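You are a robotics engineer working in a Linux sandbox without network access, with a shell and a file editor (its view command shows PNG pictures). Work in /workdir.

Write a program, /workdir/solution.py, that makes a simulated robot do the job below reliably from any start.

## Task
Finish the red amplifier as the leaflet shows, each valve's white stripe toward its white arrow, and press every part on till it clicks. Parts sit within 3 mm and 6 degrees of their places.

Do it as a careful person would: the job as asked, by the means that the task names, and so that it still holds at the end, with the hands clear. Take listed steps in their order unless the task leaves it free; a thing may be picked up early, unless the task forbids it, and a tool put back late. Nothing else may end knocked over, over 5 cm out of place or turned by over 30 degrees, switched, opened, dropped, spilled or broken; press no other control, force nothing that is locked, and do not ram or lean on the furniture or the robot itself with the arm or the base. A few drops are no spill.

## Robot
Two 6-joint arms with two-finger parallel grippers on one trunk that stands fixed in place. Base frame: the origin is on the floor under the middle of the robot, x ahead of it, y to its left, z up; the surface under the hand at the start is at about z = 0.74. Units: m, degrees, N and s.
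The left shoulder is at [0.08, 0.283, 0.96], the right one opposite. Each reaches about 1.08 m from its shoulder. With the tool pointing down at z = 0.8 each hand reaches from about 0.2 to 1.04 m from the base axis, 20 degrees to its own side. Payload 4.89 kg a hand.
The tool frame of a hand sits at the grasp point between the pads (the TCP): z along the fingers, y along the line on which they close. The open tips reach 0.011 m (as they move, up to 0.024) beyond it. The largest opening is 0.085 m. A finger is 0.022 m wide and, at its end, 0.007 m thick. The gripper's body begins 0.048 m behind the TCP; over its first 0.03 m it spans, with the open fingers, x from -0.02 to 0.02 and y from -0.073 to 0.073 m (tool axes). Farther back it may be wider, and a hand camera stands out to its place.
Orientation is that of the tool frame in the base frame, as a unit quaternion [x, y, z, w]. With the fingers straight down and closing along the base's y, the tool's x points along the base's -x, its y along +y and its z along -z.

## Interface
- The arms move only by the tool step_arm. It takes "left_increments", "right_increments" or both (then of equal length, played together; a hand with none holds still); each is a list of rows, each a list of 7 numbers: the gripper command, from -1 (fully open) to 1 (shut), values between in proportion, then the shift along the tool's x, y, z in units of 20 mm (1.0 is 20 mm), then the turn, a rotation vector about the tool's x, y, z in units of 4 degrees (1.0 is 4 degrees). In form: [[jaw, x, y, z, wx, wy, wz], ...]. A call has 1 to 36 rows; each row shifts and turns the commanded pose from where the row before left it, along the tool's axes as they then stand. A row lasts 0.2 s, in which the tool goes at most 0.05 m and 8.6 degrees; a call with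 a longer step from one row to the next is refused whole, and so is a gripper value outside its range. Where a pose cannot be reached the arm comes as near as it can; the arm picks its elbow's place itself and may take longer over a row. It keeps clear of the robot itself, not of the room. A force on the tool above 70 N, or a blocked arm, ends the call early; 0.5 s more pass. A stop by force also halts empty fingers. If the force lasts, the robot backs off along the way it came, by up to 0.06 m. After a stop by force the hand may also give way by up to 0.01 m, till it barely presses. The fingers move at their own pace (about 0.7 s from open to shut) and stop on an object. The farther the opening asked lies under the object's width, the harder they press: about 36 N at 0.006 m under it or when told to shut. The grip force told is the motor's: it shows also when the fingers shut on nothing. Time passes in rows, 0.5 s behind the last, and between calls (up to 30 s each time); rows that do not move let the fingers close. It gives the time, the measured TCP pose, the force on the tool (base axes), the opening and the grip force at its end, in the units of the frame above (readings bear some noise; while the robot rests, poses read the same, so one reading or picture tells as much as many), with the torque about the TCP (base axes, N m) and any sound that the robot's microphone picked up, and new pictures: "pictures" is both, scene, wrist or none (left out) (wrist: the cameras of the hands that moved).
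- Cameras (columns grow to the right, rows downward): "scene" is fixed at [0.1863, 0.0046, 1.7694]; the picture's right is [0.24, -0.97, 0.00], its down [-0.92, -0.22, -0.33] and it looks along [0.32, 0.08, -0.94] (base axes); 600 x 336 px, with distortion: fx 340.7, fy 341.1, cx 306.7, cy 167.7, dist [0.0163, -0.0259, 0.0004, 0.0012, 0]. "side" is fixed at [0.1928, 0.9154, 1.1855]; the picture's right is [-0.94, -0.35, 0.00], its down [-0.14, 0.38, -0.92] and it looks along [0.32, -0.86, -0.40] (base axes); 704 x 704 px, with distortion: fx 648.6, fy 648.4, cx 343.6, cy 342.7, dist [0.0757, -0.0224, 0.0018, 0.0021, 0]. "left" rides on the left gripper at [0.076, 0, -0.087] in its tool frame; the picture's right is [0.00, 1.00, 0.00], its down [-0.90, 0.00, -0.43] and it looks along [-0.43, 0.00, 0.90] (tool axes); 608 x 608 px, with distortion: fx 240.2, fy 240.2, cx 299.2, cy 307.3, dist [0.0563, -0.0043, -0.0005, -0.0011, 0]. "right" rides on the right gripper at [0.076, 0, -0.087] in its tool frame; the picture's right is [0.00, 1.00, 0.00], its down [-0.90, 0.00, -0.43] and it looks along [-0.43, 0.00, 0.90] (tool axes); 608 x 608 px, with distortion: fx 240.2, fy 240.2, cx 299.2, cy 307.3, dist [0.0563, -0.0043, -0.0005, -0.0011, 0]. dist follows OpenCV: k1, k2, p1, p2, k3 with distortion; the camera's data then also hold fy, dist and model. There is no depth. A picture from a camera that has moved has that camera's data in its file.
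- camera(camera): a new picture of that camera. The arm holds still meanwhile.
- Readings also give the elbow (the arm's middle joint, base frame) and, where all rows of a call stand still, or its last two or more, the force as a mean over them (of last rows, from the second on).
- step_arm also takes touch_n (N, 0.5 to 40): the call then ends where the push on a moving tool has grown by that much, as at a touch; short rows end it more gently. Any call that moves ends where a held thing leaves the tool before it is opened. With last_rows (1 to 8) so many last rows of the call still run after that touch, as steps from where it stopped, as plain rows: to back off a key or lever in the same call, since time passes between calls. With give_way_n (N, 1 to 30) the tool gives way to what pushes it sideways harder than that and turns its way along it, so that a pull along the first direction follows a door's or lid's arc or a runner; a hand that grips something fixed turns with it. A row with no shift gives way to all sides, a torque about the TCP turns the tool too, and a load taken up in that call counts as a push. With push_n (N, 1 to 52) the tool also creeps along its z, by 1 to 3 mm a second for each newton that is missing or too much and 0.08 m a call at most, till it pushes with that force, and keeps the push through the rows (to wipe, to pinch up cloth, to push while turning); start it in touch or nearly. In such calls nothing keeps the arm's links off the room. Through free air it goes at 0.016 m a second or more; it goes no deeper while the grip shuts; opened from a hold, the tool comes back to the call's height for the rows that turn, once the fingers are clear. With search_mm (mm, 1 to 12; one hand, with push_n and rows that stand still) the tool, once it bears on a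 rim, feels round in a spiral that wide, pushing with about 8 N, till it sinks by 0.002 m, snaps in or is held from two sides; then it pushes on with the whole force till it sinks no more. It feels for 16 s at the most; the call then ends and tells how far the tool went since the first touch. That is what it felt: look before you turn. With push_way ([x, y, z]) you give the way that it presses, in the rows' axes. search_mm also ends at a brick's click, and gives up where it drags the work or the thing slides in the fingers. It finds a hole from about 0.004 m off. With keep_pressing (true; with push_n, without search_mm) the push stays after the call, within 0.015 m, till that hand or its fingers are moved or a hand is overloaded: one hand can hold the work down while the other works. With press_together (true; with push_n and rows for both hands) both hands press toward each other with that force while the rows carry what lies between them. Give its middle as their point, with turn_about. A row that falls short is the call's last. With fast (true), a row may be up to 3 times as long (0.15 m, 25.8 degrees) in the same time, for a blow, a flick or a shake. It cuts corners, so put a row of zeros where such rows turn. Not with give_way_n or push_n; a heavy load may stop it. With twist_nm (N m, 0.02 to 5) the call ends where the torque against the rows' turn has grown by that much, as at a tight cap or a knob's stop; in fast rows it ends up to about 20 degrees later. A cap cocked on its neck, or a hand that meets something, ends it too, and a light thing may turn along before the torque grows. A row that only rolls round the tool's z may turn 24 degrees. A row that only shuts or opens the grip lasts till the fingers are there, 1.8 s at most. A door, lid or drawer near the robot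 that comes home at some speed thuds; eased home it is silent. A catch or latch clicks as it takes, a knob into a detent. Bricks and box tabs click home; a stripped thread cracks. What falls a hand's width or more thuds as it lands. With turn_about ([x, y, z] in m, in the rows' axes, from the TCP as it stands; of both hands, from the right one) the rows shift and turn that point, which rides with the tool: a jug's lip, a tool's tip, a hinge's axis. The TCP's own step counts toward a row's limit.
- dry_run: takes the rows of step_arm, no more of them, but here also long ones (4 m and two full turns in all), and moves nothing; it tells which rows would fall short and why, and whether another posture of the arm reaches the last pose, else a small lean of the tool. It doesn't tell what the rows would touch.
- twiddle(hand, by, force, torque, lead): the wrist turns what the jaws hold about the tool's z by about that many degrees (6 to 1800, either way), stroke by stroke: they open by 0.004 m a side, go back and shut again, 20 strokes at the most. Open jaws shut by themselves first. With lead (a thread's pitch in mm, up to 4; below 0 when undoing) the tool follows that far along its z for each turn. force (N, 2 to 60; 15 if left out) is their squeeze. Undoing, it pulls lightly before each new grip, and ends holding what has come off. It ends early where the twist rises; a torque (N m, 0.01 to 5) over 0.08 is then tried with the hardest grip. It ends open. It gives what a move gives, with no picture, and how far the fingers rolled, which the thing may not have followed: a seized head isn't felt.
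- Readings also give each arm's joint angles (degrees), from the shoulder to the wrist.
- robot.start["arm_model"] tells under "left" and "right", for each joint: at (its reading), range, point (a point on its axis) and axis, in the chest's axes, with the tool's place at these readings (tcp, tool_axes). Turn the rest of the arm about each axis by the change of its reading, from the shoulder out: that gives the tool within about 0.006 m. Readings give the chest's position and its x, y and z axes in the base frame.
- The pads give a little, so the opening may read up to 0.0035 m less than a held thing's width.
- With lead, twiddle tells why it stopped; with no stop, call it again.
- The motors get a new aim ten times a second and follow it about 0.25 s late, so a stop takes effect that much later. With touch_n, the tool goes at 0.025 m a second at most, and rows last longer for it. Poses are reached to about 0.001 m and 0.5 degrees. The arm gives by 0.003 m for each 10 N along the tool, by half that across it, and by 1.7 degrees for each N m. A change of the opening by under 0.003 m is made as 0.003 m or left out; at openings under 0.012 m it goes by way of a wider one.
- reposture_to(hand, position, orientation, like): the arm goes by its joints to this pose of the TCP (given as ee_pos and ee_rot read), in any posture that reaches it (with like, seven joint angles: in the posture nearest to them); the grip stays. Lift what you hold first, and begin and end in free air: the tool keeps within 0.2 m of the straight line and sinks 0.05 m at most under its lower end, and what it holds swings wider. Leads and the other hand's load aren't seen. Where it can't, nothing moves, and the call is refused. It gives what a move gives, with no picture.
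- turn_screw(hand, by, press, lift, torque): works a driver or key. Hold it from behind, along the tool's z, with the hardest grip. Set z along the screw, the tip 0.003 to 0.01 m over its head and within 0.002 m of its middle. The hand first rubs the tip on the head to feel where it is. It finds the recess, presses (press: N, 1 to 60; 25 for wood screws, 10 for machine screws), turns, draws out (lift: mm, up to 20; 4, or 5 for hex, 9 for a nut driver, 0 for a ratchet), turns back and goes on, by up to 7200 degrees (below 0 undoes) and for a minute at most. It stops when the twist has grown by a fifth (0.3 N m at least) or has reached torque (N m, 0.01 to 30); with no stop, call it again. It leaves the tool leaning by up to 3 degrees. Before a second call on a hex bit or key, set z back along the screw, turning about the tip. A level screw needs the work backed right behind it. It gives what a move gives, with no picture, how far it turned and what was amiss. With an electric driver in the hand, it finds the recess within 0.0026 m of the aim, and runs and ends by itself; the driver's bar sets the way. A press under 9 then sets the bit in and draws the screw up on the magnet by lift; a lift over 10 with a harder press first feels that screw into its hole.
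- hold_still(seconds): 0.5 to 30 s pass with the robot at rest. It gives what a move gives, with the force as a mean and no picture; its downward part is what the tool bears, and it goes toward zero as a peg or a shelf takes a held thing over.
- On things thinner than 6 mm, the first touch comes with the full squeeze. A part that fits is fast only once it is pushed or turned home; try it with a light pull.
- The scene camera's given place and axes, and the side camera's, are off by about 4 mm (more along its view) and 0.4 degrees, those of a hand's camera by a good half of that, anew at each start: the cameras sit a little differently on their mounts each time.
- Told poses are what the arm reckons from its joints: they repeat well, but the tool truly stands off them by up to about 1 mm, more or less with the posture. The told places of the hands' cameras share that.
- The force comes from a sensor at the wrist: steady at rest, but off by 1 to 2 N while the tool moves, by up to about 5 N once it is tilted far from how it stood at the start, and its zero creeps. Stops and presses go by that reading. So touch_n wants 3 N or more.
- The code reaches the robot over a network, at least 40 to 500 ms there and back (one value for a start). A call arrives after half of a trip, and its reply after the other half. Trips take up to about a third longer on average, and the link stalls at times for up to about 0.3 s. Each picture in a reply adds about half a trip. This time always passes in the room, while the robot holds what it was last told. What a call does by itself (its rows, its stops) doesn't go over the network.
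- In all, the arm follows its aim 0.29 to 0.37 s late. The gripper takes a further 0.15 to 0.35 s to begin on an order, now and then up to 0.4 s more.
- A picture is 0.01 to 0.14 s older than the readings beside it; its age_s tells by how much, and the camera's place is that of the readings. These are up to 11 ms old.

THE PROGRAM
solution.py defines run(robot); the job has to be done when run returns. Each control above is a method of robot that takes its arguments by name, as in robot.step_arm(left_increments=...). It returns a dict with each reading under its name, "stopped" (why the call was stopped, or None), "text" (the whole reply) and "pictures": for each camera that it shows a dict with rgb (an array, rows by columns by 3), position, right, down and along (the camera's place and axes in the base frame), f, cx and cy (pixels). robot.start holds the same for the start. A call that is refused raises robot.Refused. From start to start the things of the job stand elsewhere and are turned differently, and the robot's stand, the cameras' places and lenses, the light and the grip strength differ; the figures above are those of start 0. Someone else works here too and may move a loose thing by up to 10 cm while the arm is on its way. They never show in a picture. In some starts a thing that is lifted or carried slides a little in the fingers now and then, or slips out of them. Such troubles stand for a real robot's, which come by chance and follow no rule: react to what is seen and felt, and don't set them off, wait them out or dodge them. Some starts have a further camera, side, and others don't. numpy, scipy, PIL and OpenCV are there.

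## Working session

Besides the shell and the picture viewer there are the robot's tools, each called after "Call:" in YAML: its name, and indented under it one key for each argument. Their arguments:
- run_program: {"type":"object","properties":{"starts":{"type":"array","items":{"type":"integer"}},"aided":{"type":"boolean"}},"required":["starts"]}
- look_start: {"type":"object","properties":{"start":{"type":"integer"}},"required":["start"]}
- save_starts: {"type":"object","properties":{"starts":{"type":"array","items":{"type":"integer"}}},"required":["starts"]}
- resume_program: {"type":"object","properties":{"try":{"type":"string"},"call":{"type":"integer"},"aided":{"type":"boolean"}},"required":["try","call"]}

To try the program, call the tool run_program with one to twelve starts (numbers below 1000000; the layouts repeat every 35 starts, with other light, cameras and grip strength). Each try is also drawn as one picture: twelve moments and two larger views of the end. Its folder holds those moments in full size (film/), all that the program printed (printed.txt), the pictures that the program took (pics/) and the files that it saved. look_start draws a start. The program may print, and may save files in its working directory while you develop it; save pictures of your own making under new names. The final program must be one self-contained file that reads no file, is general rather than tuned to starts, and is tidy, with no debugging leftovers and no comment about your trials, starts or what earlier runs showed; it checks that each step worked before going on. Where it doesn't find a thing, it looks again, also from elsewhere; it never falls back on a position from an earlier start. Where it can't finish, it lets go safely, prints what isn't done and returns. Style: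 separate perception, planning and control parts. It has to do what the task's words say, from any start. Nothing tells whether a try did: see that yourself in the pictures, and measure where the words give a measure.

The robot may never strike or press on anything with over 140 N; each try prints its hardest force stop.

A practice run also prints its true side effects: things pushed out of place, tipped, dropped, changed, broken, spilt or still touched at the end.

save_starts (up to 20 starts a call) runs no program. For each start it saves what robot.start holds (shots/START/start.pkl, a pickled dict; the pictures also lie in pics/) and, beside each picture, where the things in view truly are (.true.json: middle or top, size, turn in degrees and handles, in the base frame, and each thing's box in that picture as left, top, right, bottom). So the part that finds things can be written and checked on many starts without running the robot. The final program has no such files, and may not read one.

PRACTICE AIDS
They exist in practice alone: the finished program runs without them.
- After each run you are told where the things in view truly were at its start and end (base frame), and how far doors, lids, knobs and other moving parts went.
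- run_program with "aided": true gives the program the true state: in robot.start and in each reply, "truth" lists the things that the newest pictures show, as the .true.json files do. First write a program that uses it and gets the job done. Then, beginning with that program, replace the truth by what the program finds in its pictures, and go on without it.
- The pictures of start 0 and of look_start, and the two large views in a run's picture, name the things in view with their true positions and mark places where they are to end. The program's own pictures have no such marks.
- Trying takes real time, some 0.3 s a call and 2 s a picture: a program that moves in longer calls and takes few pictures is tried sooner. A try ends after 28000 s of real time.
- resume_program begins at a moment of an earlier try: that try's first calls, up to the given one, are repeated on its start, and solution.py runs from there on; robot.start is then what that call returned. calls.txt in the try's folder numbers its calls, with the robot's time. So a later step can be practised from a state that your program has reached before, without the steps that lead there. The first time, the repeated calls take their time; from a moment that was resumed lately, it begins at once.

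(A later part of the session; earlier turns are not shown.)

```bash
cd /workdir/dev && cat src/60_job*
```

```text
class Job:
    """The work on the amplifier, step by step."""

    def __init__(self, robot):
        self.arms = {hand: Arm(robot, hand) for hand in HANDS}
        self.bench = Bench()
        self.overviews = {}
        self.tried = []    # grasps
        self.calibrated = self.surveyed = False

    def partner(self, arm):
        return self.arms[OTHER[arm.hand]]

    # Getting about

    def obstacles(self, arm):
        other = self.partner(arm)
        return (self.bench.things if self.bench.amplifier else []) + [Balls(other.pose, other.balls)]

    def park(self, arm):
        rest = Pose(np.array([0.42, 0.48 * SIDE[arm.hand], 1.08]), DOWN)
        if np.linalg.norm(arm.pose.centre - rest.centre) > 0.02:
            arm.travel([rest], self.obstacles(arm))

    def go(self, arm, goals):
        """Send the other arm out of the way, and this one to the first goal that it can get to."""
        self.park(self.partner(arm))
        return arm.travel(goals, self.obstacles(arm))

    # Looking

    def look_at(self, arm, target, distance, bearing, lean, yaw=180.0):
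        arm.open()
        self.go(arm, plan_vantages(arm.hand, target, distance, bearing, lean, self.bench.things, yaw))
        return arm.look()

    def map_table(self):
        """Find the fixtures from high up, with more and other views as long as one is in doubt."""
        self.overviews = {hand: [] for hand in HANDS}
        for places in ([(0.68, 0.2, 0), (0.47, 0.25, 0)], [(0.7, 0.15, 20)], [(0.55, 0.05, 0), (0.55, 0.42, 0)]):
            for hand, arm in self.arms.items():
                arm.open()
                for x, y, tilt in places:
                    goal = Pose(np.array([x, y * SIDE[hand], 1.1]), turn([0, -1, 0], tilt) @ DOWN)
                    self.go(arm, [goal, goal.shifted([-0.05, 0, 0])])
                    self.overviews[hand].append(arm.look())
            if self.bench.map(sum(self.overviews.values(), [])):
                return
        if self.bench.amplifier.score < 0.5:
            raise Setback("the amplifier was not found")

    def calibrate(self, arm):
        """Find how the camera sits on its hand, from three views of the amplifier."""
        target = self.bench.amplifier.at([0, -0.02, DECK * MM])
        views = [self.look_at(arm, target + 0.045 * direction(yaw), 0.2, 0, 0, yaw) for yaw in (90, 180, 270)]
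        amplifier, mount = fit_amplifier(self.bench.amplifier, views, calibrate=True)
        if amplifier.score < 0.3 or np.linalg.norm(amplifier.centre - self.bench.amplifier.centre) > 0.015:
            raise Setback("the amplifier is not where it was")
        self.bench.amplifier, arm.mount = amplifier, mount

    def survey(self):
        self.map_table()
        if not self.calibrated:
            for arm in self.arms.values():
                self.calibrate(arm)
            self.calibrated = True
            self.map_table()
        self.surveyed = True

    def search(self, shape, effort):
        """Look for a kind of part: round its board at first, then round the amplifier and from other sides."""
        bench = self.bench
        board = next(board for board in bench.boards if board.shape is board_of(shape))
        middle = (bench.amplifier if effort % 2 else board).centre
        arm = self.arms["left" if (board.shape is VALVE_BOARD) == (effort < 3) else "right"]
        views = [self.look_at(arm, middle + [x, 0, 0], 0.3, bearing + 30 * effort, 15)
                 for x, bearing in ((-0.06, -90), (0.06, -90), (0.06, 90), (-0.06, 90))]
        half = (0.3 if board.shape is VALVE_BOARD else 0.2) + 0.15 * min(effort, 2)
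        bench.find_parts(views + self.overviews[arm.hand], bench.kin(shape, effort > 0), middle, half, 12, on_deck=effort % 2 == 1)

    def look_closely(self, arm, guess, doubt):
        """See a guessed part from near by; return it if it shows plainly there."""
        bench = self.bench
        views = [self.look_at(arm, guess.centre, 0.2, bearing + 60 * doubt, 22) for bearing in (120, 0, -120)]
        on_deck = bool(bench.amplifier.distance(np.append(guess.centre[:2], TABLE + 0.02)) < 0)
        views, grounds = bench.find_parts(views, bench.kin(guess.shape, doubt > 0), guess.centre, 0.065, 5, on_deck)
        near = [part for part in bench.parts if part.shape is guess.shape and np.linalg.norm(part.centre - guess.centre) < 0.04]
        part = min(near, key=lambda part: np.linalg.norm(part.centre - guess.centre), default=None)
        if part is None or part.score < 0.24 - 0.03 * doubt:
            bench.keep([other for other in bench.candidates if other is not guess and other is not part])
            return None
        rested = at_rest(part, views, grounds)
        part.centre, part.rotation = rested.centre, rested.rotation
        return part

    # Fetching

    def grasps(self, arm, part, give=0.0):
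        return plan_grasps(arm.hand, part, self.bench.fixtures, self.bench.parts, self.tried, give)

    def handiest(self, parts):
        """Of some parts, the one that is best to grasp: (merit, arm, part)."""
        options = []
        for part in parts:
            near = self.arms["left" if part.centre[1] > self.bench.amplifier.centre[1] else "right"]
            for arm in (near, self.partner(near)):
                merit = max((grasp.merit for grasp in self.grasps(arm, part)), default=0) - 2 * (arm is not near)
                options.append((merit + 30 * min(part.score - 0.25, 0), arm, part))
                if merit > 10:
                    break
        return max(options, key=lambda option: option[0])

    def locate(self, shape):
        """Find a loose part of a shape, or one that is in its way; return it with the arm that saw it."""
        effort = misses = 0
        while effort < 6:
            guesses = [part for part in self.bench.parts if part.shape is shape]
            if not guesses or misses > 2:
                self.search(shape, effort)
                effort, misses = effort + 1, 0
                continue
            _, arm, guess = self.handiest(guesses)
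            part = self.look_closely(arm, guess, max(effort - 1, 0))
            misses += 1
            if part:
                merit, arm, _ = self.handiest([part])
                neighbours = [other for other in self.bench.parts if other is not part and other.score > 0.25
                              and clearance(part_balls(other)[:, :3], [part]).min() < other.shape.radius + 0.02]
                better = self.handiest(neighbours) if merit < 8 and neighbours else (0,)
                return better[1:] if better[0] > max(merit, 8) else (arm, part)
        raise Setback(f"no {shape.name} was found")

    def pick(self, arm, part):
        """Take a part off the table; return the grasp."""
        grasps = self.grasps(arm, part) or self.grasps(arm, part, 2 * MM) or self.grasps(arm, part, 5 * MM)
        if not grasps:
            raise Setback(f"there is no way to grasp the {part.shape.name}")
        grasps = [grasp for grasp in grasps if grasp.merit > grasps[0].merit - 3]
        grasp = grasps[self.go(arm, [grasp.pose.ahead(-0.07) for grasp in grasps])]
        self.tried.append(grasp.pose)
        arm.grip(grasp.opening)
        arm.settle(grasp.pose.ahead(-0.03))
        if not arm.feel(grasp.pose, 5):
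            arm.settle(grasp.pose)
        elif grasp.pose.local(arm.pose.centre)[2] < -3 * MM:
            raise Setback(f"the fingers met something on their way to the {part.shape.name}")
        arm.take(part, grasp.width)
        self.bench.forget(part)
        arm.move(arm.pose.shifted(0.06 * UP))
        return grasp

    def put_down(self, arm):
        bench, opening = self.bench, min(arm.width + 0.014, FULLY_OPEN)
        layings = plan_layings(arm.hand, arm.held, opening, bench.free_spots(arm.pose.centre), bench.things)
        poses = list(islice(layings, 12))
        pose = poses[self.go(arm, [pose.shifted(0.03 * UP) for pose in poses])]
        arm.feel(pose.shifted(-0.008 * UP), 4, 0.002)
        bench.laid = replace(arm.let_go(), score=0.3)
        bench.keep(bench.candidates + [bench.laid])
        arm.move(arm.pose.ahead(-0.06))

    def inspect(self, arm):
        """Show the held part to the other hand's camera, and learn what it is and how it sits in the fingers."""
        viewer, views = self.partner(arm), []
        showings = list(islice(plan_showings(arm.hand, arm.held, self.bench.things), 6))
        shows, eye = showings[arm.travel([shows[0] for shows, _ in showings], self.obstacles(arm))]
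        viewer.open()
        viewer.travel([eye], self.obstacles(viewer))
        for pose in shows:
            arm.move(pose)
            views.append(viewer.look().of_hand(arm.pose, finger_corners(arm.width)))
        held = fit_in_hand(arm.held, views)
        if held.shape in KNOBS:
            held = head_up(held, views + [arm.look(480).of_hand(arm.pose, [])])
        elif held.shape in VALVES and is_upright(held):
            held = find_stripe(held, views)
        arm.held = held

    def hand_over(self, giver):
        """Let the other hand take the held part by its head; return that arm, or None if there is no way to."""
        taker = self.partner(giver)
        plans = list(islice(plan_handovers(giver.hand, giver.held, self.bench.things), 8))
        if not plans:
            return None
        taker.move(taker.pose.ahead(-0.08))
        give, take = plans[giver.travel([give for give, _ in plans], self.obstacles(giver))]
        take = giver.pose @ give.inverse() @ take
        taker.grip(giver.width + 0.02)
        taker.travel([take.ahead(-0.075)], self.obstacles(taker))
        taker.settle(take.ahead(-0.045))
        if taker.feel(take, 6):
            raise Setback("the hands met")
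        taker.settle(take)
        taker.take(giver.pose @ giver.held, giver.width)
        giver.let_go(0.035)
        giver.move(giver.pose.ahead(-0.07))
        return taker

    def fetch(self, shape):
        """Get a part into a hand, ready to be fitted; return that arm, or None if a part was only laid out anew."""
        arm, part = self.locate(shape)
        if self.pick(arm, part).firm and part.shape is shape:
            if shape is not JACK or not is_upright(arm.held):
                self.inspect(arm)
            if arm.held.shape is shape and not is_upright(arm.held):
                taker = self.hand_over(arm)
                if taker:
                    arm = taker
                    self.inspect(arm)
            if arm.held.shape is shape and is_upright(arm.held) and (shape not in VALVES or arm.held.score > 1.5):
                return arm
        self.put_down(arm)
        return None

    # Fitting

    def check_amplifier(self, arm, views, doubt):
        """Add a view past the held part and fit the amplifier's pose anew; tell whether it is still where it was."""
        bench = self.bench
        views.append(arm.look().without([Balls(arm.pose, part_balls(arm.held)), *bench.home]))
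        amplifier, _ = fit_amplifier(bench.amplifier, views)
        if amplifier.score < 0.22 - 0.06 * doubt:
            return False
        bench.amplifier = amplifier
        return True

    def follow_amplifier(self, arm):
        bench = self.bench
        views = [self.look_at(arm, bench.amplifier.centre, 0.36, bearing, 12) for bearing in (90, -90)]
        bench.amplifier = find_fixture(AMPLIFIER, views, bench.floor, "red", 0.043, 0.17)

    def tool_over(self, arm, seat, roll, height):
        return ((self.bench.amplifier @ seat.part).rolled(roll) @ arm.held.inverse()).shifted(height * UP)

    def approach(self, arm, seat):
        """Bring the held part close over its seat; return its roll there, or None if the arm can't take that pose."""
        for doubt in range(3):
            rolls, views = plan_fittings(arm.hand, arm.held, self.bench.amplifier @ seat.part, self.bench.things)[:8], []
            if not rolls:
                return None
            roll = rolls[self.go(arm, [self.tool_over(arm, seat, roll, max(seat.entry + 0.04, 0.1)) for roll in rolls])]
            if self.check_amplifier(arm, views, doubt):
                arm.move(self.tool_over(arm, seat, roll, seat.entry + 0.012))
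                if self.check_amplifier(arm, views, doubt):
                    return roll
                arm.move(arm.pose.shifted(0.06 * UP))
            self.follow_amplifier(self.partner(arm))
        raise Setback("the amplifier does not stay in its place")

    def insert(self, arm, seat, roll):
        """Lower the held part till it is caught, trying places close by if it stands on the rim; return its home."""
        lift = seat.entry
        for offset in PECKS:
            home = self.tool_over(arm, seat, roll, 0).shifted(offset)
            arm.settle(home.shifted((lift + 0.004) * UP))
            arm.feel(home, 4, 0.002)
            lift = arm.pose.centre[2] - home.centre[2]
            if lift < seat.caught:
                return home
            arm.move(arm.pose.shifted(0.004 * UP))
        arm.move(self.tool_over(arm, seat, roll, seat.entry + 0.03))
        raise Setback(f"the {seat.name} did not go in")

    def fit(self, arm, seat):
        """Set the held part into its seat and press it home; tell whether the arm could get there."""
        roll = self.approach(arm, seat)
        if roll is None:
            return False
        clicked = arm.press(self.insert(arm, seat, roll).shifted(-0.014 * UP))
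        arm.let_go(0.012)
        arm.move(arm.pose.shifted(0.06 * UP))
        if not clicked and not self.press_home(arm, seat):
            raise Setback(f"the {seat.name} did not click")
        self.bench.mark_fitted(seat.part)
        return True

    def press_home(self, arm, seat):
        """Press on a part's head with the shut fingers; tell whether it clicked or is fully down."""
        head = (self.bench.amplifier @ seat.part).ahead(seat.part.shape.length / 2)
        contact = Pose(head.centre, frame(-UP, arm.pose.rotation[:, 0])).ahead(-tip_reach(0))
        arm.grip(0)
        arm.settle(contact.ahead(-seat.caught - 0.005))
        clicked = arm.press(contact.ahead(0.016), 36)
        arm.move(arm.pose.ahead(-0.01))
        down = arm.feel(contact.ahead(0.005), 4, 0.002) and abs(contact.local(arm.pose.centre)[2]) < 3 * MM
        arm.move(contact.ahead(-0.05))
        return clicked or down

    # The whole

    def recover(self):
        """Back both hands off, lay down what they hold and forget where things were."""
        self.surveyed = False
        for arm in sorted(self.arms.values(), key=lambda arm: arm.held is not None):
            for _ in range(3):
                try:
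                    if room(arm.pose, arm.balls, self.obstacles(arm)) < 0.03:
                        arm.move(arm.pose.ahead(-0.05))
                    if arm.held:
                        self.put_down(arm)
                    self.park(arm)
                    break
                except Setback as setback:
                    print(setback)

    def complete(self, seat):
        for _ in range(12):
            try:
                if not self.surveyed:
                    self.survey()
                arm = self.fetch(seat.part.shape)
                if arm and self.fit(arm, seat):
                    return True
                if arm:
                    self.put_down(arm)
            except Setback as setback:
                print(f"{seat.name}: {setback}")
                self.recover()
        return False


def run(robot):
    job = Job(robot)
    left = list(STEPS)
    while left and job.complete(left[0]):
        print(f"The {left.pop(0).name} is fitted.")
    job.recover()
    if left:
        print("Not done: " + ", ".join(seat.name for seat in left) + ".")
```

```bash
cd /workdir/dev && cat src/10_shapes* src/28_bench* src/34_plan*
```

```text
# ---------------------------------------------------------------------------------------------
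# Shapes of the things. Their figures are given in mm, in each thing's own frame.
# A sample is a row: point, tangent, and the way along z that it must face to be seen (or zero).
# ---------------------------------------------------------------------------------------------

def line(a, b, n):
    a, b = np.array(a, float), np.array(b, float)
    return [[*(a + (b - a) * (i + 0.5) / n) * MM, *unit(b - a), 0] for i in range(n)]


def polygon(corners, z, n):
    return [s for a, b in zip(corners, [*corners[1:], corners[0]]) for s in line((*a, z), (*b, z), n)]


def rectangle(x0, x1, y0, y1, z, n):
    return polygon([(x0, y0), (x1, y0), (x1, y1), (x0, y1)], z, n)


def arc(centre, radius, n, span=(0, 360), facing=0):
    angles = span[0] + (np.arange(n) + 0.5) / n * (span[1] - span[0])
    return [[*(centre + radius * direction(a)) * MM, *direction(a + 90), facing] for a in angles]


def spots(xs, ys, zs, facing=0):
    return [[*np.multiply(point, MM), 0, 0, 0, facing] for point in product(xs, ys, zs)]


class Shape:
    """What a thing looks like and what room it takes.

    A cue is (layer of the picture, weight seen side-on, weight seen along z, samples). A fixture is made of
    boxes (x0, x1, y0, y1, z0, z1). A round part has a radius and a length; its z runs from foot to head.
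    """

    def __init__(self, name, cues, boxes=(), radius=0.0, length=0.0):
        self.name, self.radius, self.length = name, radius * MM, length * MM
        self.boxes = np.reshape(boxes, (-1, 3, 2)) * MM
        self.cues = {}
        for layer, side_on, end_on, samples in cues:
            rows = [[*sample, side_on / len(samples), end_on / len(samples)] for sample in samples]
            self.cues[layer] = np.float32([*self.cues.get(layer, []), *rows])


def fixture(name, edges, colours, boxes):
    return Shape(name, [(layer, weight, weight, samples) for layer, weight, samples in [("edge", 1.1, edges), *colours]],
                 boxes)


DECK, RIM = 43, 55.5
SOCKET_X, SOCKET_Y, CONTROL_Y = (-64, 0, 64), 7, -51

AMPLIFIER_OUTLINE = (
    rectangle(-105, 105, -90, 90, DECK, 20)
    + [s for x, y in product((-97, 97), (-82, 82)) for s in arc((x, y, 44.6), 2.5, 8)]
    + [s for x in SOCKET_X for s in polygon([(x, -10.3), (x - 4, -18.9), (x + 4, -18.9)], 43.3, 3)]
    + [s for x in SOCKET_X for s in arc((x, SOCKET_Y, RIM), 13.1, 16)]
    + [s for x in SOCKET_X[:2] for s in arc((x, CONTROL_Y, 45.8), 6.35, 6, span=(-30, 330))]
    + arc((64, CONTROL_Y, 45.7), 8.7, 16))
AMPLIFIER = fixture(
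    "amplifier", AMPLIFIER_OUTLINE,
    [("red", 1.0, spots((-92, -32, 32, 92), (-62, -25, 25), [DECK])),
     ("red", -0.5, spots((-60, -20, 20, 60), (60, 72), [88]))],
    [(-105, 105, -90, 90, 0, DECK), (-78, 78, 48, 88, 0, 88), (-77, 77, -6, 20, 0, RIM), (-72, 72, -58, -44, 0, 57)])
AMPLIFIER_EDGES = fixture("amplifier", AMPLIFIER_OUTLINE, [], [])


def board(name, x, y, z, edges, colours=(), boxes=()):
    around = spots((-x - 12, x + 12), (-70, 0, 70), [z]) + spots((-40, 0, 40), (-y - 12, y + 12), [z])
    return fixture(name, rectangle(-x, x, -y, y, z, 16) + edges,
                   [("wood", 0.7, spots(np.linspace(8 - x, x - 8, 4), np.linspace(8 - y, y - 8, 5), [z])),
                    ("wood", -0.7, around), *colours], [(-x, x, -y, y, 0, z), *boxes])


VALVE_BOARD = board("valve board", 70, 105, 14, [s for y in (-70, 0, 70) for s in arc((-35, y, 14), 7, 6)])
KNOB_BOARD = board("knob board", 60, 100, 10, rectangle(-20, 20, 50, 90, 42, 5),
                   [("gold", 0.25, spots((-3, 3), (67, 73), [55]))], [(-20, 20, 50, 90, 0, 42)])


def leaflet():
    """A card that leans back by 30 degrees. Its origin lies under its lowest middle picture."""
    lean = turn([1, 0, 0], 60)

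    def on_card(samples):
        return [[*(lean @ s[:3] - [0, 0.02, 0]), *(lean @ s[3:6]), 0] for s in samples]

    return fixture("leaflet", on_card(rectangle(-210, 210, 3, 305, 0, 16) + rectangle(96, 175.5, 14, 82, 0, 5)),
                   [("red", 1, on_card(spots((-150, -125, -15, 10, 120, 145), (28, 115, 203), [0]))),
                    ("red", -1, on_card(spots((-195, -70, 75, 195), (28, 115, 203), [0])))],
                   [(-210, 210, z * 0.577 - 21, 175, 0, z + 19) for z in range(0, 265, 19)])


LEAFLET = leaflet()


# A round part is drawn as seen from its +x side.

def flanks(radius, z0, z1, n, taper=0.0):
    return [s for side in (-1, 1) for s in line((0, side * radius, z0), (0, side * (radius - taper), z1), n)]


def hatch(x, half_width, count, z0, z1, n):
    return [s for y in np.linspace(-half_width, half_width, count) for s in line((x, y, z0), (x, y, z1), n)]


def near_arcs(radius, zs, n):
    return [s for z in zs for s in arc((0, 0, z), radius, n, (-75, 75))]


def far_arc(radius, z, n):
    return arc((0, 0, z), radius, n, (90, 270), np.sign(z))




class Bench:
    """What is known of the table and the things on it."""

    def __init__(self):
        self.amplifier = self.leaflet = self.valve_board = self.knob_board = None
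        self.floor = self.clutter = self.litter = None
        self.fitted = []          # parts that are home, in the amplifier's frame
        self.missing = list(KIT)
        self.candidates = []      # guesses at loose parts
        self.parts = []           # the guesses that fit together best
        self.laid = None          # the part that a hand last put down

    def map(self, views):
        """Find the fixtures in views of the whole table; tell whether all of them show plainly."""
        self.floor = floor = find_floor(views)
        self.amplifier = amplifier = find_fixture(AMPLIFIER, views, floor, "red", 0.043, 0.17)
        self.leaflet = find_fixture(LEAFLET, views, floor, "red", 0.035, 0.05, [amplifier])
        self.knob_board = find_fixture(KNOB_BOARD, views, floor, "wood", 0.012, 0.11, [amplifier])
        self.valve_board = find_fixture(VALVE_BOARD, views, floor, "wood", 0.012, 0.13, [amplifier, self.knob_board])
        known = [amplifier, self.leaflet, self.knob_board, self.valve_board]
        self.clutter = find_clutter([view.without(known + [floor]) for view in views])
        self.litter = find_litter(views)
        self.keep([])
        return min(thing.score for thing in known) > 0.7

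    @property
    def boards(self):
        return [self.valve_board, self.knob_board]

    @property
    def home(self):
        return [self.amplifier @ part for part in self.fitted]

    @property
    def fixtures(self):
        return [self.amplifier, self.leaflet, self.clutter, *self.boards, *self.home]

    @property
    def things(self):
        return self.fixtures + self.parts

    def keep(self, candidates):
        self.candidates = candidates
        self.parts = choose_parts(candidates, self.missing)

    def mark_fitted(self, part):
        self.fitted.append(part)
        self.missing.remove(part.shape)
        self.keep(self.candidates)

    def forget(self, part):
        self.keep([other for other in self.candidates if not overlap(other, part) and not overlap(part, other)])

    def kin(self, shape, strays):
        """The missing shapes that may lie near one of this shape: those of its board, and others if they may have strayed."""
        return [other for other in dict.fromkeys(self.missing) if strays or board_of(other) is board_of(shape)]

    def is_socket(self, part):
        """Whether a guess is only one of the amplifier's own sockets or spindles."""
        x, y, _ = self.amplifier.local(part.centre) / MM
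        return abs(part.axis[2]) > 0.8 and min(np.hypot(x - a, y - b) for a in SOCKET_X for b in (SOCKET_Y, CONTROL_Y)) < 15

    def find_parts(self, views, shapes, middle, half, count, on_deck=False):
        """Look within `half` of a place for loose parts of some shapes."""
        beyond = copy(self.floor)
        beyond.gap = beyond.gap + 0.02    # a part may overhang the table's edge
        solid = [self.leaflet, self.clutter, beyond, *self.home] + [self.amplifier] * (not on_deck)
        views = [view.without(solid) for view in views]
        places, grounds = busy_places(views, middle, half, solid), self.boards + [self.amplifier] * on_deck
        found = [part for shape in shapes if len(places) for part in part_candidates(shape, views, places, grounds, count)]
        for part in found:
            if part.shape in KNOBS and self.laid and overlap(part, self.laid) and dot(part.axis, self.laid.axis) < -0.7:
                part.rotation = flipped(part).rotation    # a knob's ends were told apart in the hand
        self.keep([part for part in found if part.score > 0.02 and not self.is_socket(part)] + [
            part for part in self.candidates
            if part.shape not in shapes or np.linalg.norm((part.centre - middle)[:2]) > half])
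        return views, grounds

    def free_spots(self, near):
        """Places on the bare table for a part, the roomiest and nearest first."""
        grid = level_grid(0.015, TABLE, (0.52, 0), (0.26, 0.5)).reshape(-1, 3)
        space = np.minimum(clearance(grid, self.things + [self.floor, self.litter]), 0.07)
        space += 0.2 * np.minimum(clearance(grid, [self.amplifier, self.leaflet, self.floor]), 0.13)
        merit = space - 0.04 * np.linalg.norm(grid - near, axis=1)
        return grid[best_apart(merit, grid, 25, 0.03)]


def board_of(shape):
    return VALVE_BOARD if shape in VALVES + SHIELDS else KNOB_BOARD


@dataclass
class Seat:
    """Where a part goes, in the amplifier's frame, and how it meets its place."""
    name: str
    part: Thing     # a valve's x axis points to its stripe
    entry: float    # this far over its seat, the part begins to pass what takes it
    caught: float   # if it first touches lower than this, it is in and only wants pressing


def seat(name, shape, x, y, z, entry, caught):
    return Seat(name, Thing(shape, np.array([x, y, z]) * MM, turn(UP, -90.0)), entry * MM, caught * MM)


STEPS = [
    seat("short valve", SHORT_VALVE, 0, SOCKET_Y, 60.5, 20, 6),
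    seat("first tall valve", TALL_VALVE, -64, SOCKET_Y, 71.5, 20, 6),
    seat("second tall valve", TALL_VALVE, 64, SOCKET_Y, 71.5, 20, 6),
    seat("short shield", SHORT_SHIELD, 0, SOCKET_Y, 68, 46, 8),
    seat("first tall shield", TALL_SHIELD, -64, SOCKET_Y, 79, 68, 8),
    seat("second tall shield", TALL_SHIELD, 64, SOCKET_Y, 79, 68, 8),
    seat("volume knob", VOLUME_KNOB, -64, CONTROL_Y, 54, 13, 9.7),
    seat("tone knob", TONE_KNOB, 0, CONTROL_Y, 54, 13, 9.7),
    seat("jack adapter", JACK, 64, CONTROL_Y, 42, 32, 25),
]
PECKS = [radius * MM * direction(bearing) for radius, count in ((0, 1), (1.6, 6), (3.2, 10))
         for bearing in np.arange(count) * 360 / count]    # shifts to try where a part stands on the rim


def usable(hand, poses, balls, things, gap):
    """Which poses the arm reaches with the given gap between the tool and the things."""
    return (reach_margin(hand, poses) > 2) & (room(poses, balls, things) > gap) & (arm_room(hand, poses, things) > 0)


def viewing_pose(target, toward, distance, bearing):
    """The tool pose whose camera sees a target from a direction, in the middle of its clear field."""
    rotation = frame(-np.asarray(toward), bearing)
    return Pose(target + unit(toward) * np.asarray(distance)[..., None] - rotation @ CAMERA, rotation)


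def plan_vantages(hand, target, distance, bearing, lean, things, yaw=180.0):
    """Tool poses for a look at a target, as near as can be to the wish, with nothing in the way."""
    swing, tilt, farther, spin = np.array(list(product(
        (0, 25, -25, 50, -50, 90, -90), (1, 0.6, 0.2), (1, 1.15, 1.35, 1.6), range(-180, 180, 45)))).T
    toward = direction(bearing + swing, lean * tilt)
    poses = viewing_pose(target, toward, distance * farther, direction(yaw + spin))
    sight = clearance(target + toward[:, None] * np.linspace(0.03, 0.15, 7)[:, None], things).min(1)
    cost = np.abs(swing) / 50 + 2 * (1 - tilt) + 4 * farther + np.abs(spin) / 150 - 100 * np.minimum(sight, 0.015)
    good = usable(hand, poses, gripper_balls(FULLY_OPEN), things, 0.02)
    return [poses[i] for i in np.argsort(cost) if good[i]][:12]


def meeting_places(hand):
    """Poses in free air for a part on which both hands work, the handiest first.

    The z axis leans toward the hand, and the x axis points to the other one.
    """
    side = SIDE[hand]
    for lean, swing, z, x, y in product((45, 25, 65, 90), (0, 25, -25), (0.95, 1.03), (0.48, 0.4, 0.58), (0, 0.1, -0.1)):
        yield Pose(np.array([x, y, z]), turn(UP, swing) @ frame(direction(90 * side, lean), [0, -side, 0.01]))


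def plan_showings(hand, held, things):
    """Four poses, a quarter turn apart, in which a hand shows its part, and one for the other hand to look from."""
    balls = gripper_balls(FULLY_OPEN)
    for place in meeting_places(hand):
        tool = Pose(place.centre, frame(-place.axis, place.rotation[:, 0])).ahead(-held.centre[2])
        roll = posture(hand, tool)[2]
        shows = tool.rolled(SIDE[hand] * (roll - np.sort(wrap(roll + np.arange(0, 360, 90))).clip(-171, 171)))
        shows.centre = np.tile(tool.centre, (4, 1))
        viewer = viewing_pose(place.centre, place.rotation[:, 0], 0.13, place.axis)
        if usable(hand, shows, balls, things, 0.03).all() and usable(OTHER[hand], viewer, balls, things, 0.02):
            yield list(shows), viewer


def is_upright(held):
    """Whether a part sits in the fingers as it is to be fitted: along the tool, head in, and deep enough."""
    depth = tip_reach(2 * held.shape.radius) - held.centre[2] + held.shape.length / 2
    best, least = top_grip(held.shape)
    return held.axis[2] < -0.98 and abs(held.centre[0]) < 7 * MM and least - 3 * MM < depth < best + 7 * MM


def plan_handovers(hand, held, things):
    """Poses of the giving and the taking hand, which grips from the head, across the giver's fingers."""
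    shape, (best, least) = held.shape, top_grip(held.shape)
    part = Pose(held.centre, frame(held.axis, np.cross([0, np.copysign(1, held.axis[0]), 0], held.axis)))
    fingers = finger_balls(2 * shape.radius)
    points = part.local(fingers[:, :3])
    near = np.abs(points[:, 0]) < shape.radius + 0.02
    depth = min(best, shape.length / 2 - np.max(points[near, 2] + fingers[near, 3]) - 2 * MM)
    if depth < least - 2 * MM:
        return
    grips = part @ tool_on(np.array([90, -90]), 0, np.full(2, shape.length / 2), depth, 2 * shape.radius)
    balls = gripper_balls(0.06)
    for place in meeting_places(OTHER[hand]):
        giver = place @ part.inverse()
        for taker in sorted(giver @ grips, key=lambda pose: pose.rotation[0, 0]):
            if usable(hand, giver, balls, things, 0.03) and usable(OTHER[hand], taker, balls, things, 0.03) \
                    and room(taker, balls, [Balls(giver, BODY_BALLS)]) > 0:
                yield giver, taker


def plan_fittings(hand, held, place, things):
    """Poses of a part in its place, turned as it may be, that leave the hand room; the best come first."""
    rolls = np.array([0, 1, -1, 2, -2.0]) if held.shape in VALVES else np.arange(0, 360, 15.0)
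    poses = Pose(place.centre, place.rotation).rolled(rolls) @ held.inverse()
    gap = np.min([room(poses.ahead(-back), gripper_balls(2 * held.shape.radius + 0.012), things) for back in (0, 0.04)], 0)
    reach = reach_margin(hand, poses)
    merit = np.minimum(gap, 0.012) / MM + 0.1 * np.minimum(reach, 30) if len(rolls) > 5 else -np.abs(rolls)
    good = (reach > 0) & (gap > -4 * MM) & (arm_room(hand, poses, things) > 0)
    return [rolls[i] for i in np.argsort(-merit) if good[i]]


def plan_layings(hand, held, opening, spots, things):
    """Tool poses that set a held part down on one of the spots: standing if it is held along the tool, else lying."""
    standing = abs(held.axis[2]) > 0.8
    up = -np.sign(held.axis[2]) * held.axis if standing else held.axis * held.axis[2] - UP
    rest = Pose(held.centre, frame(up, [1, 0.01, 0]))
    for spot in spots:
        height = held.shape.length / 2 if standing else held.shape.radius
        poses = Pose(spot + height * UP, turn(UP, np.arange(0, 360, 30.0))) @ rest.inverse()
        good = usable(hand, poses.shifted(0.02 * UP), gripper_balls(opening), things, 0.008)
        yield from sorted(poses[good], key=lambda pose: -reach_margin(hand, pose))[:2]
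```

```bash
cd /workdir/dev && cat src/50_arm* src/32_grasp* hs.py t41.py t42.py x3.py x_log.py rp.py
```

```text
# ---------------------------------------------------------------------------------------------
# Control
# ---------------------------------------------------------------------------------------------

HEADROOM = 0.125    # nothing but the leaflet stands higher over the table


class Setback(Exception):
    """A step did not work out; it may be tried again."""


class Arm:
    """One arm with its gripper and camera. Every move starts from the pose that was last measured."""

    def __init__(self, robot, hand):
        self.robot, self.hand, self.reply = robot, hand, robot.start
        self.opening = FULLY_OPEN
        self.mount = np.zeros(6)
        self.held = None    # the part in the fingers, placed in the tool frame
        self.clicks = 0

    def read(self, name):
        return np.array(self.reply[f"{self.hand}_{name}"], float)

    @property
    def pose(self):
        return Pose(self.read("ee_pos"), Rotation.from_quat(self.read("ee_rot")).as_matrix())

    @property
    def width(self):
        return float(np.clip(self.read("gripper_width"), 0, FULLY_OPEN))

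    @property
    def balls(self):
        return np.vstack([gripper_balls(self.width), *([part_balls(self.held)] if self.held else [])])

    def rows(self, poses):
        jaw, rows = 1 - 2 * self.opening / FULLY_OPEN, []
        for before, after in zip([self.pose, *poses], poses):
            step = before.inverse() @ after
            rows.append([jaw, *step.centre / 0.02, *Rotation.from_matrix(step.rotation).as_rotvec(degrees=True) / 4])
        return np.array(rows).tolist()

    def play(self, poses, **options):
        """Go through poses; tell whether the robot stopped early."""
        rows = self.rows(list(poses))
        for first in range(0, len(rows), 36):
            self.reply = self.robot.step_arm(**{f"{self.hand}_increments": rows[first:first + 36]}, **options)
            self.clicks += any(sound in str(self.reply.get("heard")) for sound in ("snap", "click"))
            if self.held and self.width < 4 * MM:
                name, self.held = self.held.shape.name, None
                raise Setback(f"the {name} slipped out of the {self.hand} hand")
            if self.reply["stopped"]:
                return True
        return False

    def path(self, waypoints, *strides):
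        return [pose for a, b in zip([self.pose, *waypoints], waypoints) for pose in glide(self.hand, a, b, *strides)]

    def can_follow(self, waypoints):
        try:
            answer = self.robot.dry_run(**{f"{self.hand}_increments": self.rows(self.path(waypoints, 0.12, 30))})
        except self.robot.Refused:
            return False
        return "fall short" not in answer["text"]

    def move(self, *waypoints):
        """Go through free air: briskly where the tool is high or backs away, else ready to stop at a touch."""
        poses, balls = self.path(waypoints), self.balls

        def is_risky(step):
            before, after = step
            way = unit(after.centre - before.centre)
            return room(after, balls, []) < HEADROOM and way[2] < 0.95 and dot(way, after.axis) > -0.95

        for risky, steps in groupby(zip([self.pose, *poses], poses), is_risky):
            if self.play([after for _, after in steps], **({"touch_n": 12} if risky else {})):
                raise Setback(f"the {self.hand} arm was stopped on its way: {self.reply['stopped']}")
        if np.linalg.norm(self.pose.centre - waypoints[-1].centre) > 0.012:
            raise Setback(f"the {self.hand} arm fell short")

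    def travel(self, goals, things):
        """Go to the first of the goals to which there is a clear way; tell which it was."""
        for index, goal in enumerate(goals):
            for route in plan_routes(self.hand, self.pose, goal, self.balls, things):
                if self.can_follow(route):
                    self.move(*route)
                    return index
        raise Setback(f"the {self.hand} arm found no clear way")

    def settle(self, goal):
        """Go to a pose nearby and take out what error is left."""
        for _ in range(3):
            error = self.pose.inverse() @ goal
            if np.linalg.norm(error.centre) < 0.25 * MM and Rotation.from_matrix(error.rotation).magnitude() < 0.004:
                return
            self.move(goal)

    def feel(self, goal, force=4.0, step=0.004):
        """Go toward a pose; tell whether the tool touched something on the way."""
        return self.play(self.path([goal], step), touch_n=force)

    def press(self, goal, force=30.0):
        """Press toward a pose, which the arm's give keeps it from, and ease off; tell whether something clicked."""
        clicks, unloaded = self.clicks, self.read("ft_force")
        self.feel(goal, force, 0.002)
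        for _ in range(3):
            load = (self.read("ft_force") - unloaded)[2]
            if load > 3:
                self.play([self.pose.shifted(UP * load / 3500)])
        return self.clicks > clicks

    def grip(self, opening):
        self.opening = float(np.clip(opening, 0, FULLY_OPEN))
        self.play([self.pose])

    def open(self):
        if self.opening < FULLY_OPEN or self.width < FULLY_OPEN - 3 * MM:
            self.grip(FULLY_OPEN)

    def take(self, part, width):
        """Shut the fingers on a part, if they meet something of the right width."""
        opening = self.opening
        self.grip(0)
        if not -4 * MM < self.width - width < 4 * MM:
            self.grip(opening)
            raise Setback(f"the {self.hand} hand missed the {part.shape.name}")
        self.held = self.pose.inverse() @ part

    def let_go(self, play=0.014):
        """Open the fingers a little; tell where the part was left."""
        part, self.held = self.pose @ self.held, None
        self.grip(self.width + play)
        return part

    def look(self, rows=CLEAR_ROWS):
        return View(self.robot.camera(camera=self.hand)["pictures"][self.hand], self.mount, rows)

@dataclass
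class Grasp:
    pose: Pose
    width: float
    opening: float
    merit: float
    firm: bool    # fit for working on the part; else it only serves to lay the part out in the open


def top_grip(shape):
    """How far down from its head a part is best gripped, and how far at the least."""
    best, least = {SHORT_VALVE: (22, 17), TALL_VALVE: (32, 20), SHORT_SHIELD: (22, 14), TALL_SHIELD: (30, 14),
                   JACK: (16, 11)}.get(shape, (13, 8))
    return best * MM, least * MM


def tool_on(spin, pitch, along, depth, width):
    """Tool poses in a round part's frame. Pitch 0 comes from the head, 90 from the side that spin names.

    The fingers' middle line meets the part's axis at `along`, and their tips end `depth` past that point.
    """
    z, y = -direction(spin, pitch), direction(np.add(spin, 90))
    centre = np.multiply.outer(along, UP) + z * np.asarray(depth - tip_reach(width))[..., None]
    return Pose(centre, frame(z, np.cross(y, z)))


def end_grasps(shape, end):
    """Grasps of a standing part by the end that is up (1 for the head): poses, width, worths and firmness."""
    best, least = top_grip(shape)
    if end < 0:
        best, least = np.clip(shape.length - least - 2 * MM, 7 * MM, 0.03), 7 * MM
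    spin, lean, depth = np.array(list(product(range(0, 180, 15), (0, 14, -14, 27, -27), np.linspace(least, best, 4)))).T
    poses = tool_on(spin, 90 - 90 * end + lean, end * (shape.length - depth) / 2, depth / 2, 2 * shape.radius)
    return poses, 2 * shape.radius, 6 * depth / best - (lean != 0) * (3 + 0.05 * np.abs(lean)), lean == 0


def side_grasps(shape):
    """Grasps across a lying part. A firm one is deep and leaves the head free for the other hand."""
    h, (best, least) = shape.length / 2, top_grip(shape)
    rows, foot = [], -h + 7 * MM * (shape in VALVES)
    frees = [*np.linspace(least, min(best + 0.012, shape.length - 9 * MM), 5) + 2 * MM, least / 2, -2 * MM, -7 * MM]
    for spin, pitch, depth, free in product((0, 10, -10, 18, -18, 25, -25, 31, -31), (90, 72, 108, 125),
                                            np.array([9, 7, 5, 3, 1]) * MM, frees):
        sine, slant = np.sin(np.radians(pitch)), abs(np.tan(np.radians(pitch - 90)))
        along = h - free - 11 * MM / sine - slant * (depth if pitch > 90 else shape.radius + 8 * MM)
        touch = min(along + 11 * MM / sine, h) - max(along - 11 * MM / sine, foot)
        firm = depth > 2.5 * MM and free > least
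        if touch > min(12 * MM, 0.35 * shape.length):
            rows.append((spin, pitch, along, depth, firm, 0.8 * min(depth / MM, 6) + 0.1 * touch / MM
                         + (2 * min(free / best, 1) if firm else -2) - 0.03 * abs(pitch - 90) - 0.02 * abs(spin)))
    spin, pitch, along, depth, firm, worth = np.array(rows).T
    return tool_on(spin, pitch, along, depth, 2 * shape.radius), 2 * shape.radius, worth, firm > 0


def length_grasps(shape):
    """Grasps of a lying part by its two ends, for where something close beside it bars the fingers."""
    spin, aside, depth = np.array(list(product(range(-36, 37, 12), np.arange(-6, 7, 2) * MM, np.array([8, 6, 4]) * MM))).T
    poses = tool_on(spin, 90, 0 * depth, depth, shape.length).rolled(90.0)
    worth = 0.6 * np.minimum(depth / MM, 6) - 0.02 * np.abs(spin) - 0.15 * np.abs(aside / MM)
    return poses.shifted(poses.rotation[:, :, 0] * aside[:, None]), shape.length, worth, depth < 0


def plan_grasps(hand, part, fixtures, parts, tried=(), give=0.0):
    """Grasps of a part that keep clear of everything else, or within `give` of clear; the best come first.

    Those that are like one that was tried count for less.
    """
    fixtures, near, parts = ([thing for thing in things if thing is not part and thing.distance(part.centre) < span]
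                             for things, span in ((fixtures, 0.5), (fixtures, 0.12), (parts, 0.12)))
    standing = abs(part.axis[2]) > 0.65
    kinds = [end_grasps(part.shape, np.sign(part.axis[2]))] if standing else [side_grasps(part.shape), length_grasps(part.shape)]
    grasps = []
    for (inner, width, worth, firm), roll in product(kinds, (0.0, 180.0)):
        poses = (Pose(part.centre, frame(part.axis, UP + MM * ASKEW)) @ inner).rolled(roll)
        reach = np.minimum(reach_margin(hand, poses), reach_margin(hand, poses.ahead(-0.06)))
        body = np.minimum(room(poses, BODY_BALLS, fixtures + parts) - 2 * MM, arm_room(hand, poses, fixtures)) + give
        worth = worth + 0.1 * np.minimum(reach, 15) - 0.02 * angle_between(poses.axis, -UP)
        for old in tried:
            worth -= 4 * np.exp(-np.sum(((poses.centre - old.centre) / 0.006) ** 2, 1)
                                - np.sum((poses.rotation - old.rotation) ** 2, (1, 2)) / 0.15)
        usable = (reach > 0) & (body > 0)
        poses, worth, firm = poses[usable], worth[usable], firm[usable]

        def finger_room(opening, back):
            balls, way = finger_balls(opening), poses.ahead(-back)
            return np.minimum(room(way, balls, near), room(way, balls, parts) + 0.7 * MM) + give

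        shut = np.minimum(finger_room(width, 0), body[usable])
        for opening in np.minimum(width + np.array([16, 11, 7]) * MM, FULLY_OPEN):
            gap = np.min([shut] + [finger_room(opening, back) for back in (0, 0.012, 0.03)], axis=0) / MM
            merit = worth + 1.5 * np.minimum(gap, 2) + 0.3 * np.minimum(gap, 6) + 0.15 * (opening - width) / MM
            grasps += [Grasp(poses[i], width, opening, merit[i], firm[i]) for i in np.flatnonzero(gap > 0.2)]
    return sorted(grasps, key=lambda grasp: -grasp.merit)[:40]
# in-hand samples of upright valves with the true stripe (from the final yaw)
from rp import *
def hv(r,x):
    out=[]
    for told,info in x['views']:
        v=View(r.pic(info['n']),info['mount']); eye,axes=v.eye,v.axes
        tool=Pose(None,axes@told[1].T); tool.centre=eye-tool.rotation@told[0]
        out.append(v.of_hand(tool,finger_corners(2*SH[x['prior'][0]].radius-0.0005)))
    return out
def samples(pat):
    for dd in sorted(glob.glob('/workdir/runs/'+pat)):
        r=Run(dd.split('/')[-1]); m=re.search(r'SEATED.*',r.log)
        if not m: continue
        yaws=[int(y) for y in re.findall(r'yaw([+-]\d+)',m[0])]; last=None; k=0; R={x['views'][-1][1]['n']:x for x in r.rec()}
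        for l in r.log.splitlines():
            q=re.search(r' p(\d+) t\d+\] inspect (\w+) \w+ valve.* x(-?\d+)',l)
            if q: last=q
            if l.endswith('valve is fitted.') and k<len(yaws):
                x=R[int(last[1])]; yield dd.split('/')[-1]+' '+last[2],Thing(SH[x['prior'][0]],*x['prior'][1:]),hv(r,x),int(last[3])-yaws[k]; k+=1
from hs import *
ims=[]
for name,held,vs,t in samples('022_*'):
    p=fit_in_hand(held,vs); q=find_stripe(p,vs); e=wrap(bearing_of(q.rotation[:,0])-t)
    print(name,p.shape.name,(p.centre*1000).round(1),np.degrees(p.axis[0]).round(1),'shift %.1f'%((vs[0].eye-vs[0].told[0])@vs[0].axes*1000)[0],'true',t,'err %.1f'%e,'%.1f'%q.score)
    if abs(e)>3.2:
      for v in vs:
        ex=unit(np.cross([0,0,1],v.eye)); im,_=plane(v,np.array([0,0,0.035]),ex,np.array([0,0,-1.]),0.056,0.064,0.0002)
        im=im.clip(0,255).astype('u1').copy(); im[::6,140]=(0,255,0)
        for z in np.linspace(-1,1,30)*p.shape.length/2:
            for s in (-1,1):
                c=p.at(z*UP)+s*0.0105*ex; cv2.circle(im,(int(round(140+c@ex/0.0002)),int(round(160+(c[2]-0.035)/0.0002))),0,(0,0,255),-1)
        ims.append(label(im,'%s %d'%(name,t)))
mont(ims,4)
from hs import *
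def disc_offset(valve, view, dbg=None):
    across = unit(np.cross(valve.axis, view.eye - valve.centre))
    sides, heights = np.arange(-14, 14.01, 0.1) * MM, np.arange(-5, 5.01, 0.25) * MM
    points = valve.at((19 * MM - valve.shape.length / 2 + heights)[:, None, None] * UP) + sides[:, None] * across
    light = view.read("light", view.project(points))
    ridge = light[6:-6] - np.maximum(light[:-12], light[12:])*0.5-np.minimum(light[:-12], light[12:])*0.5
    fall = gaussian_filter1d(ridge, 4, 1, 1)
    ends = np.sqrt(np.maximum(fall[:, :-2*W], 0) * np.maximum(-fall[:, 2*W:], 0))
    ends=gaussian_filter1d(ends,1.5,0)
    i,j=np.unravel_index(ends.argmax(),ends.shape)
    if dbg is not None:
        im=cv2.resize(light.clip(0,255).astype('u1'),None,fx=1,fy=2.5); im=cv2.cvtColor(im,8)
        for k in (j,j+2*W): cv2.circle(im,(int(k),int((i+6.5)*2.5)),1,(0,0,255),-1)
        dbg.append(im[::-1])
    return sides[j+W]*1000,heights[i+6]*1000,ends[i,j]
if __name__=='__main__':
  S=[(name,fit_in_hand(held,vs),vs,t) for name,held,vs,t in samples('022_*')]
  for W in (86,88,90,92,94):
    r=np.array([[disc_offset(replace(p,centre=p.centre*[0,1,1]),v) for v in vs] for _,p,vs,t in S]); print(W,r[...,2].mean(), np.abs(r[:,0,0]+r[:,2,0]-r[:,1,0]-r[:,3,0]).mean())
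  W=90; dbg=[]
  for name,p,vs,t in S:
    r=np.array([disc_offset(replace(p,centre=p.centre*[0,1,1]),v,dbg) for v in vs]); print(name,(p.centre[0]*1000).round(1),[round(bearing_of(v.eye)) for v in vs],r.T.round(1).tolist())
  mont(dbg,4)

import time, traceback
TRUTH={}; NPIC=[0]; NCALL=[0]; REC=[]; CLOCK=[0]
TN={'short valve':'short valve','tall valve':'tall valve','short shield':'short valve shield','tall shield':'tall valve shield','volume knob':'volume knob','tone knob':'tone knob','jack adapter':'jack adapter','amplifier':'headphone amplifier'}
SEATED={}
def seated(seen):
    A=seen.get('headphone amplifier') or TRUTH.get('headphone amplifier')
    if not A: return
    A=A[0]; amp=Pose(np.array([*A['centre'][:2],TABLE]),turn(UP,float(A['yaw'])))
    for s in STEPS:
        for t in seen.get(TN[s.part.shape.name],[]):
            e=(amp.local(np.array(t['centre']))-s.part.centre)*1000
            if np.linalg.norm(e)<8: SEATED[s.name]='%.0f,%.0f,%.0f'%tuple(e)+(' yaw%+.0f'%wrap(t['yaw']-A['yaw']) if s.part.shape in VALVES else '')
class Spy:
    def __init__(s,r): s.r=r; s.start=r.start; s.Refused=r.Refused
    def __getattr__(s,k):
        def f(**kw):
            NCALL[0]+=1; x=getattr(s.r,k)(**kw); CLOCK[0]=x.get('time_s') or CLOCK[0]
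            if k=='camera':
                NPIC[0]+=1; seen={}
                for t in x.get('truth') or []: seen.setdefault(t['name'],[]).append(t)
                TRUTH.update(seen); seated(seen)
            if k=='step_arm' and (x.get('heard') or x['stopped'] and kw.get('touch_n',12)>6): print('      ! call',NCALL[0],x.get('heard'),(x['stopped'] or '')[:130])
            return x
        return f
def tr(p):
    T=TRUTH.get(TN[p.shape.name])
    if not T: return ''
    t=min(T,key=lambda t:np.linalg.norm(t['centre']-p.centre)); e=(p.centre-t['centre'])*1000
    if p.shape is AMPLIFIER: return 'err %s %.1f'%(e[:2].round(1),wrap(bearing_of(p.rotation[:,0])-t['yaw']))
    return 'err %s tilt %s yaw %s'%(e.round(1),t['tilt'],t['yaw'])
def ds(x):
    if isinstance(x,Thing): return '%s %s %s %.2f'%(x.shape.name,(x.centre*1000).round(1),x.axis.round(2),x.score)
    if isinstance(x,Arm): return x.hand
    if isinstance(x,Grasp): return 'grasp w%.0f o%.0f m%.1f %s axis %s'%(x.width*1000,x.opening*1000,x.merit,'firm' if x.firm else 'LOOSE',x.pose.axis.round(2))
    if isinstance(x,(Seat,Shape)): return x.name
    return str(x)
def hook(cls,name,after):
    f=getattr(cls,name)
    def g(self,*a,**k):
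        c=NCALL[0]; r=f(self,*a,**k); print('  [%d-%d p%d t%.0f] %s'%(c,NCALL[0],NPIC[0],CLOCK[0],name),after(self,r,*a)); return r
    setattr(cls,name,g)
hook(Job,'map_table',lambda j,r:' '.join('%.2f'%t.score for t in j.bench.fixtures[:2]+j.bench.boards)+' '+tr(j.bench.amplifier))
hook(Job,'calibrate',lambda j,r,a:'%s %s %s'%(a.hand,(a.mount*[1e3,1e3,1e3,57,57,57]).round(1),tr(j.bench.amplifier)))
hook(Job,'search',lambda j,r,s,e:'%s %d '%(s.name,e)+' | '.join('%s %.2f'%(p.shape.name,p.score) for p in j.bench.parts))
hook(Job,'look_closely',lambda j,r,a,g,d:'%s %s %s'%(a.hand,ds(r) if r else 'NOT '+ds(g),tr(r or g)))
hook(Job,'pick',lambda j,r,a,p:'%s %s width %.1f'%(a.hand,ds(r),a.width*1000))
hook(Job,'put_down',lambda j,r,a:ds(j.bench.laid))
hook(Job,'hand_over',lambda j,r,a:'%s %s'%(ds(r),r and ds(r.held)))
hook(Job,'inspect',lambda j,r,a:'%s %s x%.0f %s'%(a.hand,ds(a.held),bearing_of(a.held.rotation[:,0]),tr(a.pose@a.held)))
hook(Job,'check_amplifier',lambda j,r,a,v,d:'%s %.2f %s'%(r,j.bench.amplifier.score,tr(j.bench.amplifier)))
hook(Job,'follow_amplifier',lambda j,r,a:tr(j.bench.amplifier))
hook(Job,'press_home',lambda j,r,a,s:r)
hook(Job,'fit',lambda j,r,a,s:r)
hook(Job,'recover',lambda j,r:'')
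_feel=Arm.feel
def feel(s,goal,force=4.0,step=0.004):
    r=_feel(s,goal,force,step)
    if step<0.003 or r: print('      feel',force,r,((s.pose.centre-goal.centre)*1000).round(1),s.read('ft_force').round(0))
    return r
Arm.feel=feel
_look=Arm.look
def look(s,*a):
    v=_look(s,*a); v.info=dict(n=NPIC[0],hand=s.hand,mount=s.mount.copy()); return v
Arm.look=look
_fih=fit_in_hand
def fit_in_hand(held,views):
    told=[(v.told,v.info) for v in views]; r=_fih(held,views)
    REC.append(dict(kind='hand',prior=(held.shape.name,held.centre,held.rotation),out=(r.shape.name,r.centre,r.rotation),views=told,truth=dict(TRUTH)))
    pickle.dump(REC,open('rec.pkl','wb')); return r
_hu=head_up
def head_up(k,v):
    print('      holes %.2f %.2f'%(hole_contrast(k,v),hole_contrast(flipped(k),v))); return _hu(k,v)
_run=run
def run(robot):
    t=time.time()
    try: _run(Spy(robot))
    except Exception: print(traceback.format_exc())
    Spy(robot).camera(camera='scene'); print('SEATED %d'%len(SEATED),' | '.join('%s'%SEATED.get(s.name,'-') for s in STEPS))
    print('END real %.0f cpu %.0f sim %.0f calls %d pics %d'%(time.time()-t,time.process_time(),CLOCK[0],NCALL[0],NPIC[0]))


_log=open('log.txt','w'); _p=print
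def print(*a): _p(*a,file=_log,flush=True)
np.set_printoptions(precision=4, suppress=True, linewidth=200)
import pickle
from lib import *
import json,re
class Run:
    def __init__(s,d):
        s.d='/workdir/runs/'+d; s.fs=sorted((f for f in glob.glob(s.d+'/pics/*.png') if '/000_' not in f),key=lambda f:int(os.path.basename(f).split('_')[0]))
        s.log=open(s.d+'/log.txt').read(); s.mount={}
        for h,m in re.findall(r'calibrate (\w+) \[([^\]]*)\]',s.log): s.mount[h]=np.array(m.split(),float)/[1e3,1e3,1e3,57,57,57]
    def pic(s,n):
        f=s.fs[n-1]; p=json.load(open(f[:-4]+'.json')); p['rgb']=cv2.imread(f)[...,::-1].copy(); return p
    def view(s,n,rows=CLEAR_ROWS):
        h=s.fs[n-1].split('_')[-1][:-4]; return View(s.pic(n),s.mount[h],rows)
    def bench(s,ns=(11,12,13,14)):
        b=Bench(); b.map([s.view(n) for n in ns]); return b
    def rec(s): return pickle.load(open(s.d+'/rec.pkl','rb'))
def d(p): return '%s %s %s %.2f'%(p.shape.name,(p.centre*1000).round(0),p.axis.round(2),p.score)
```

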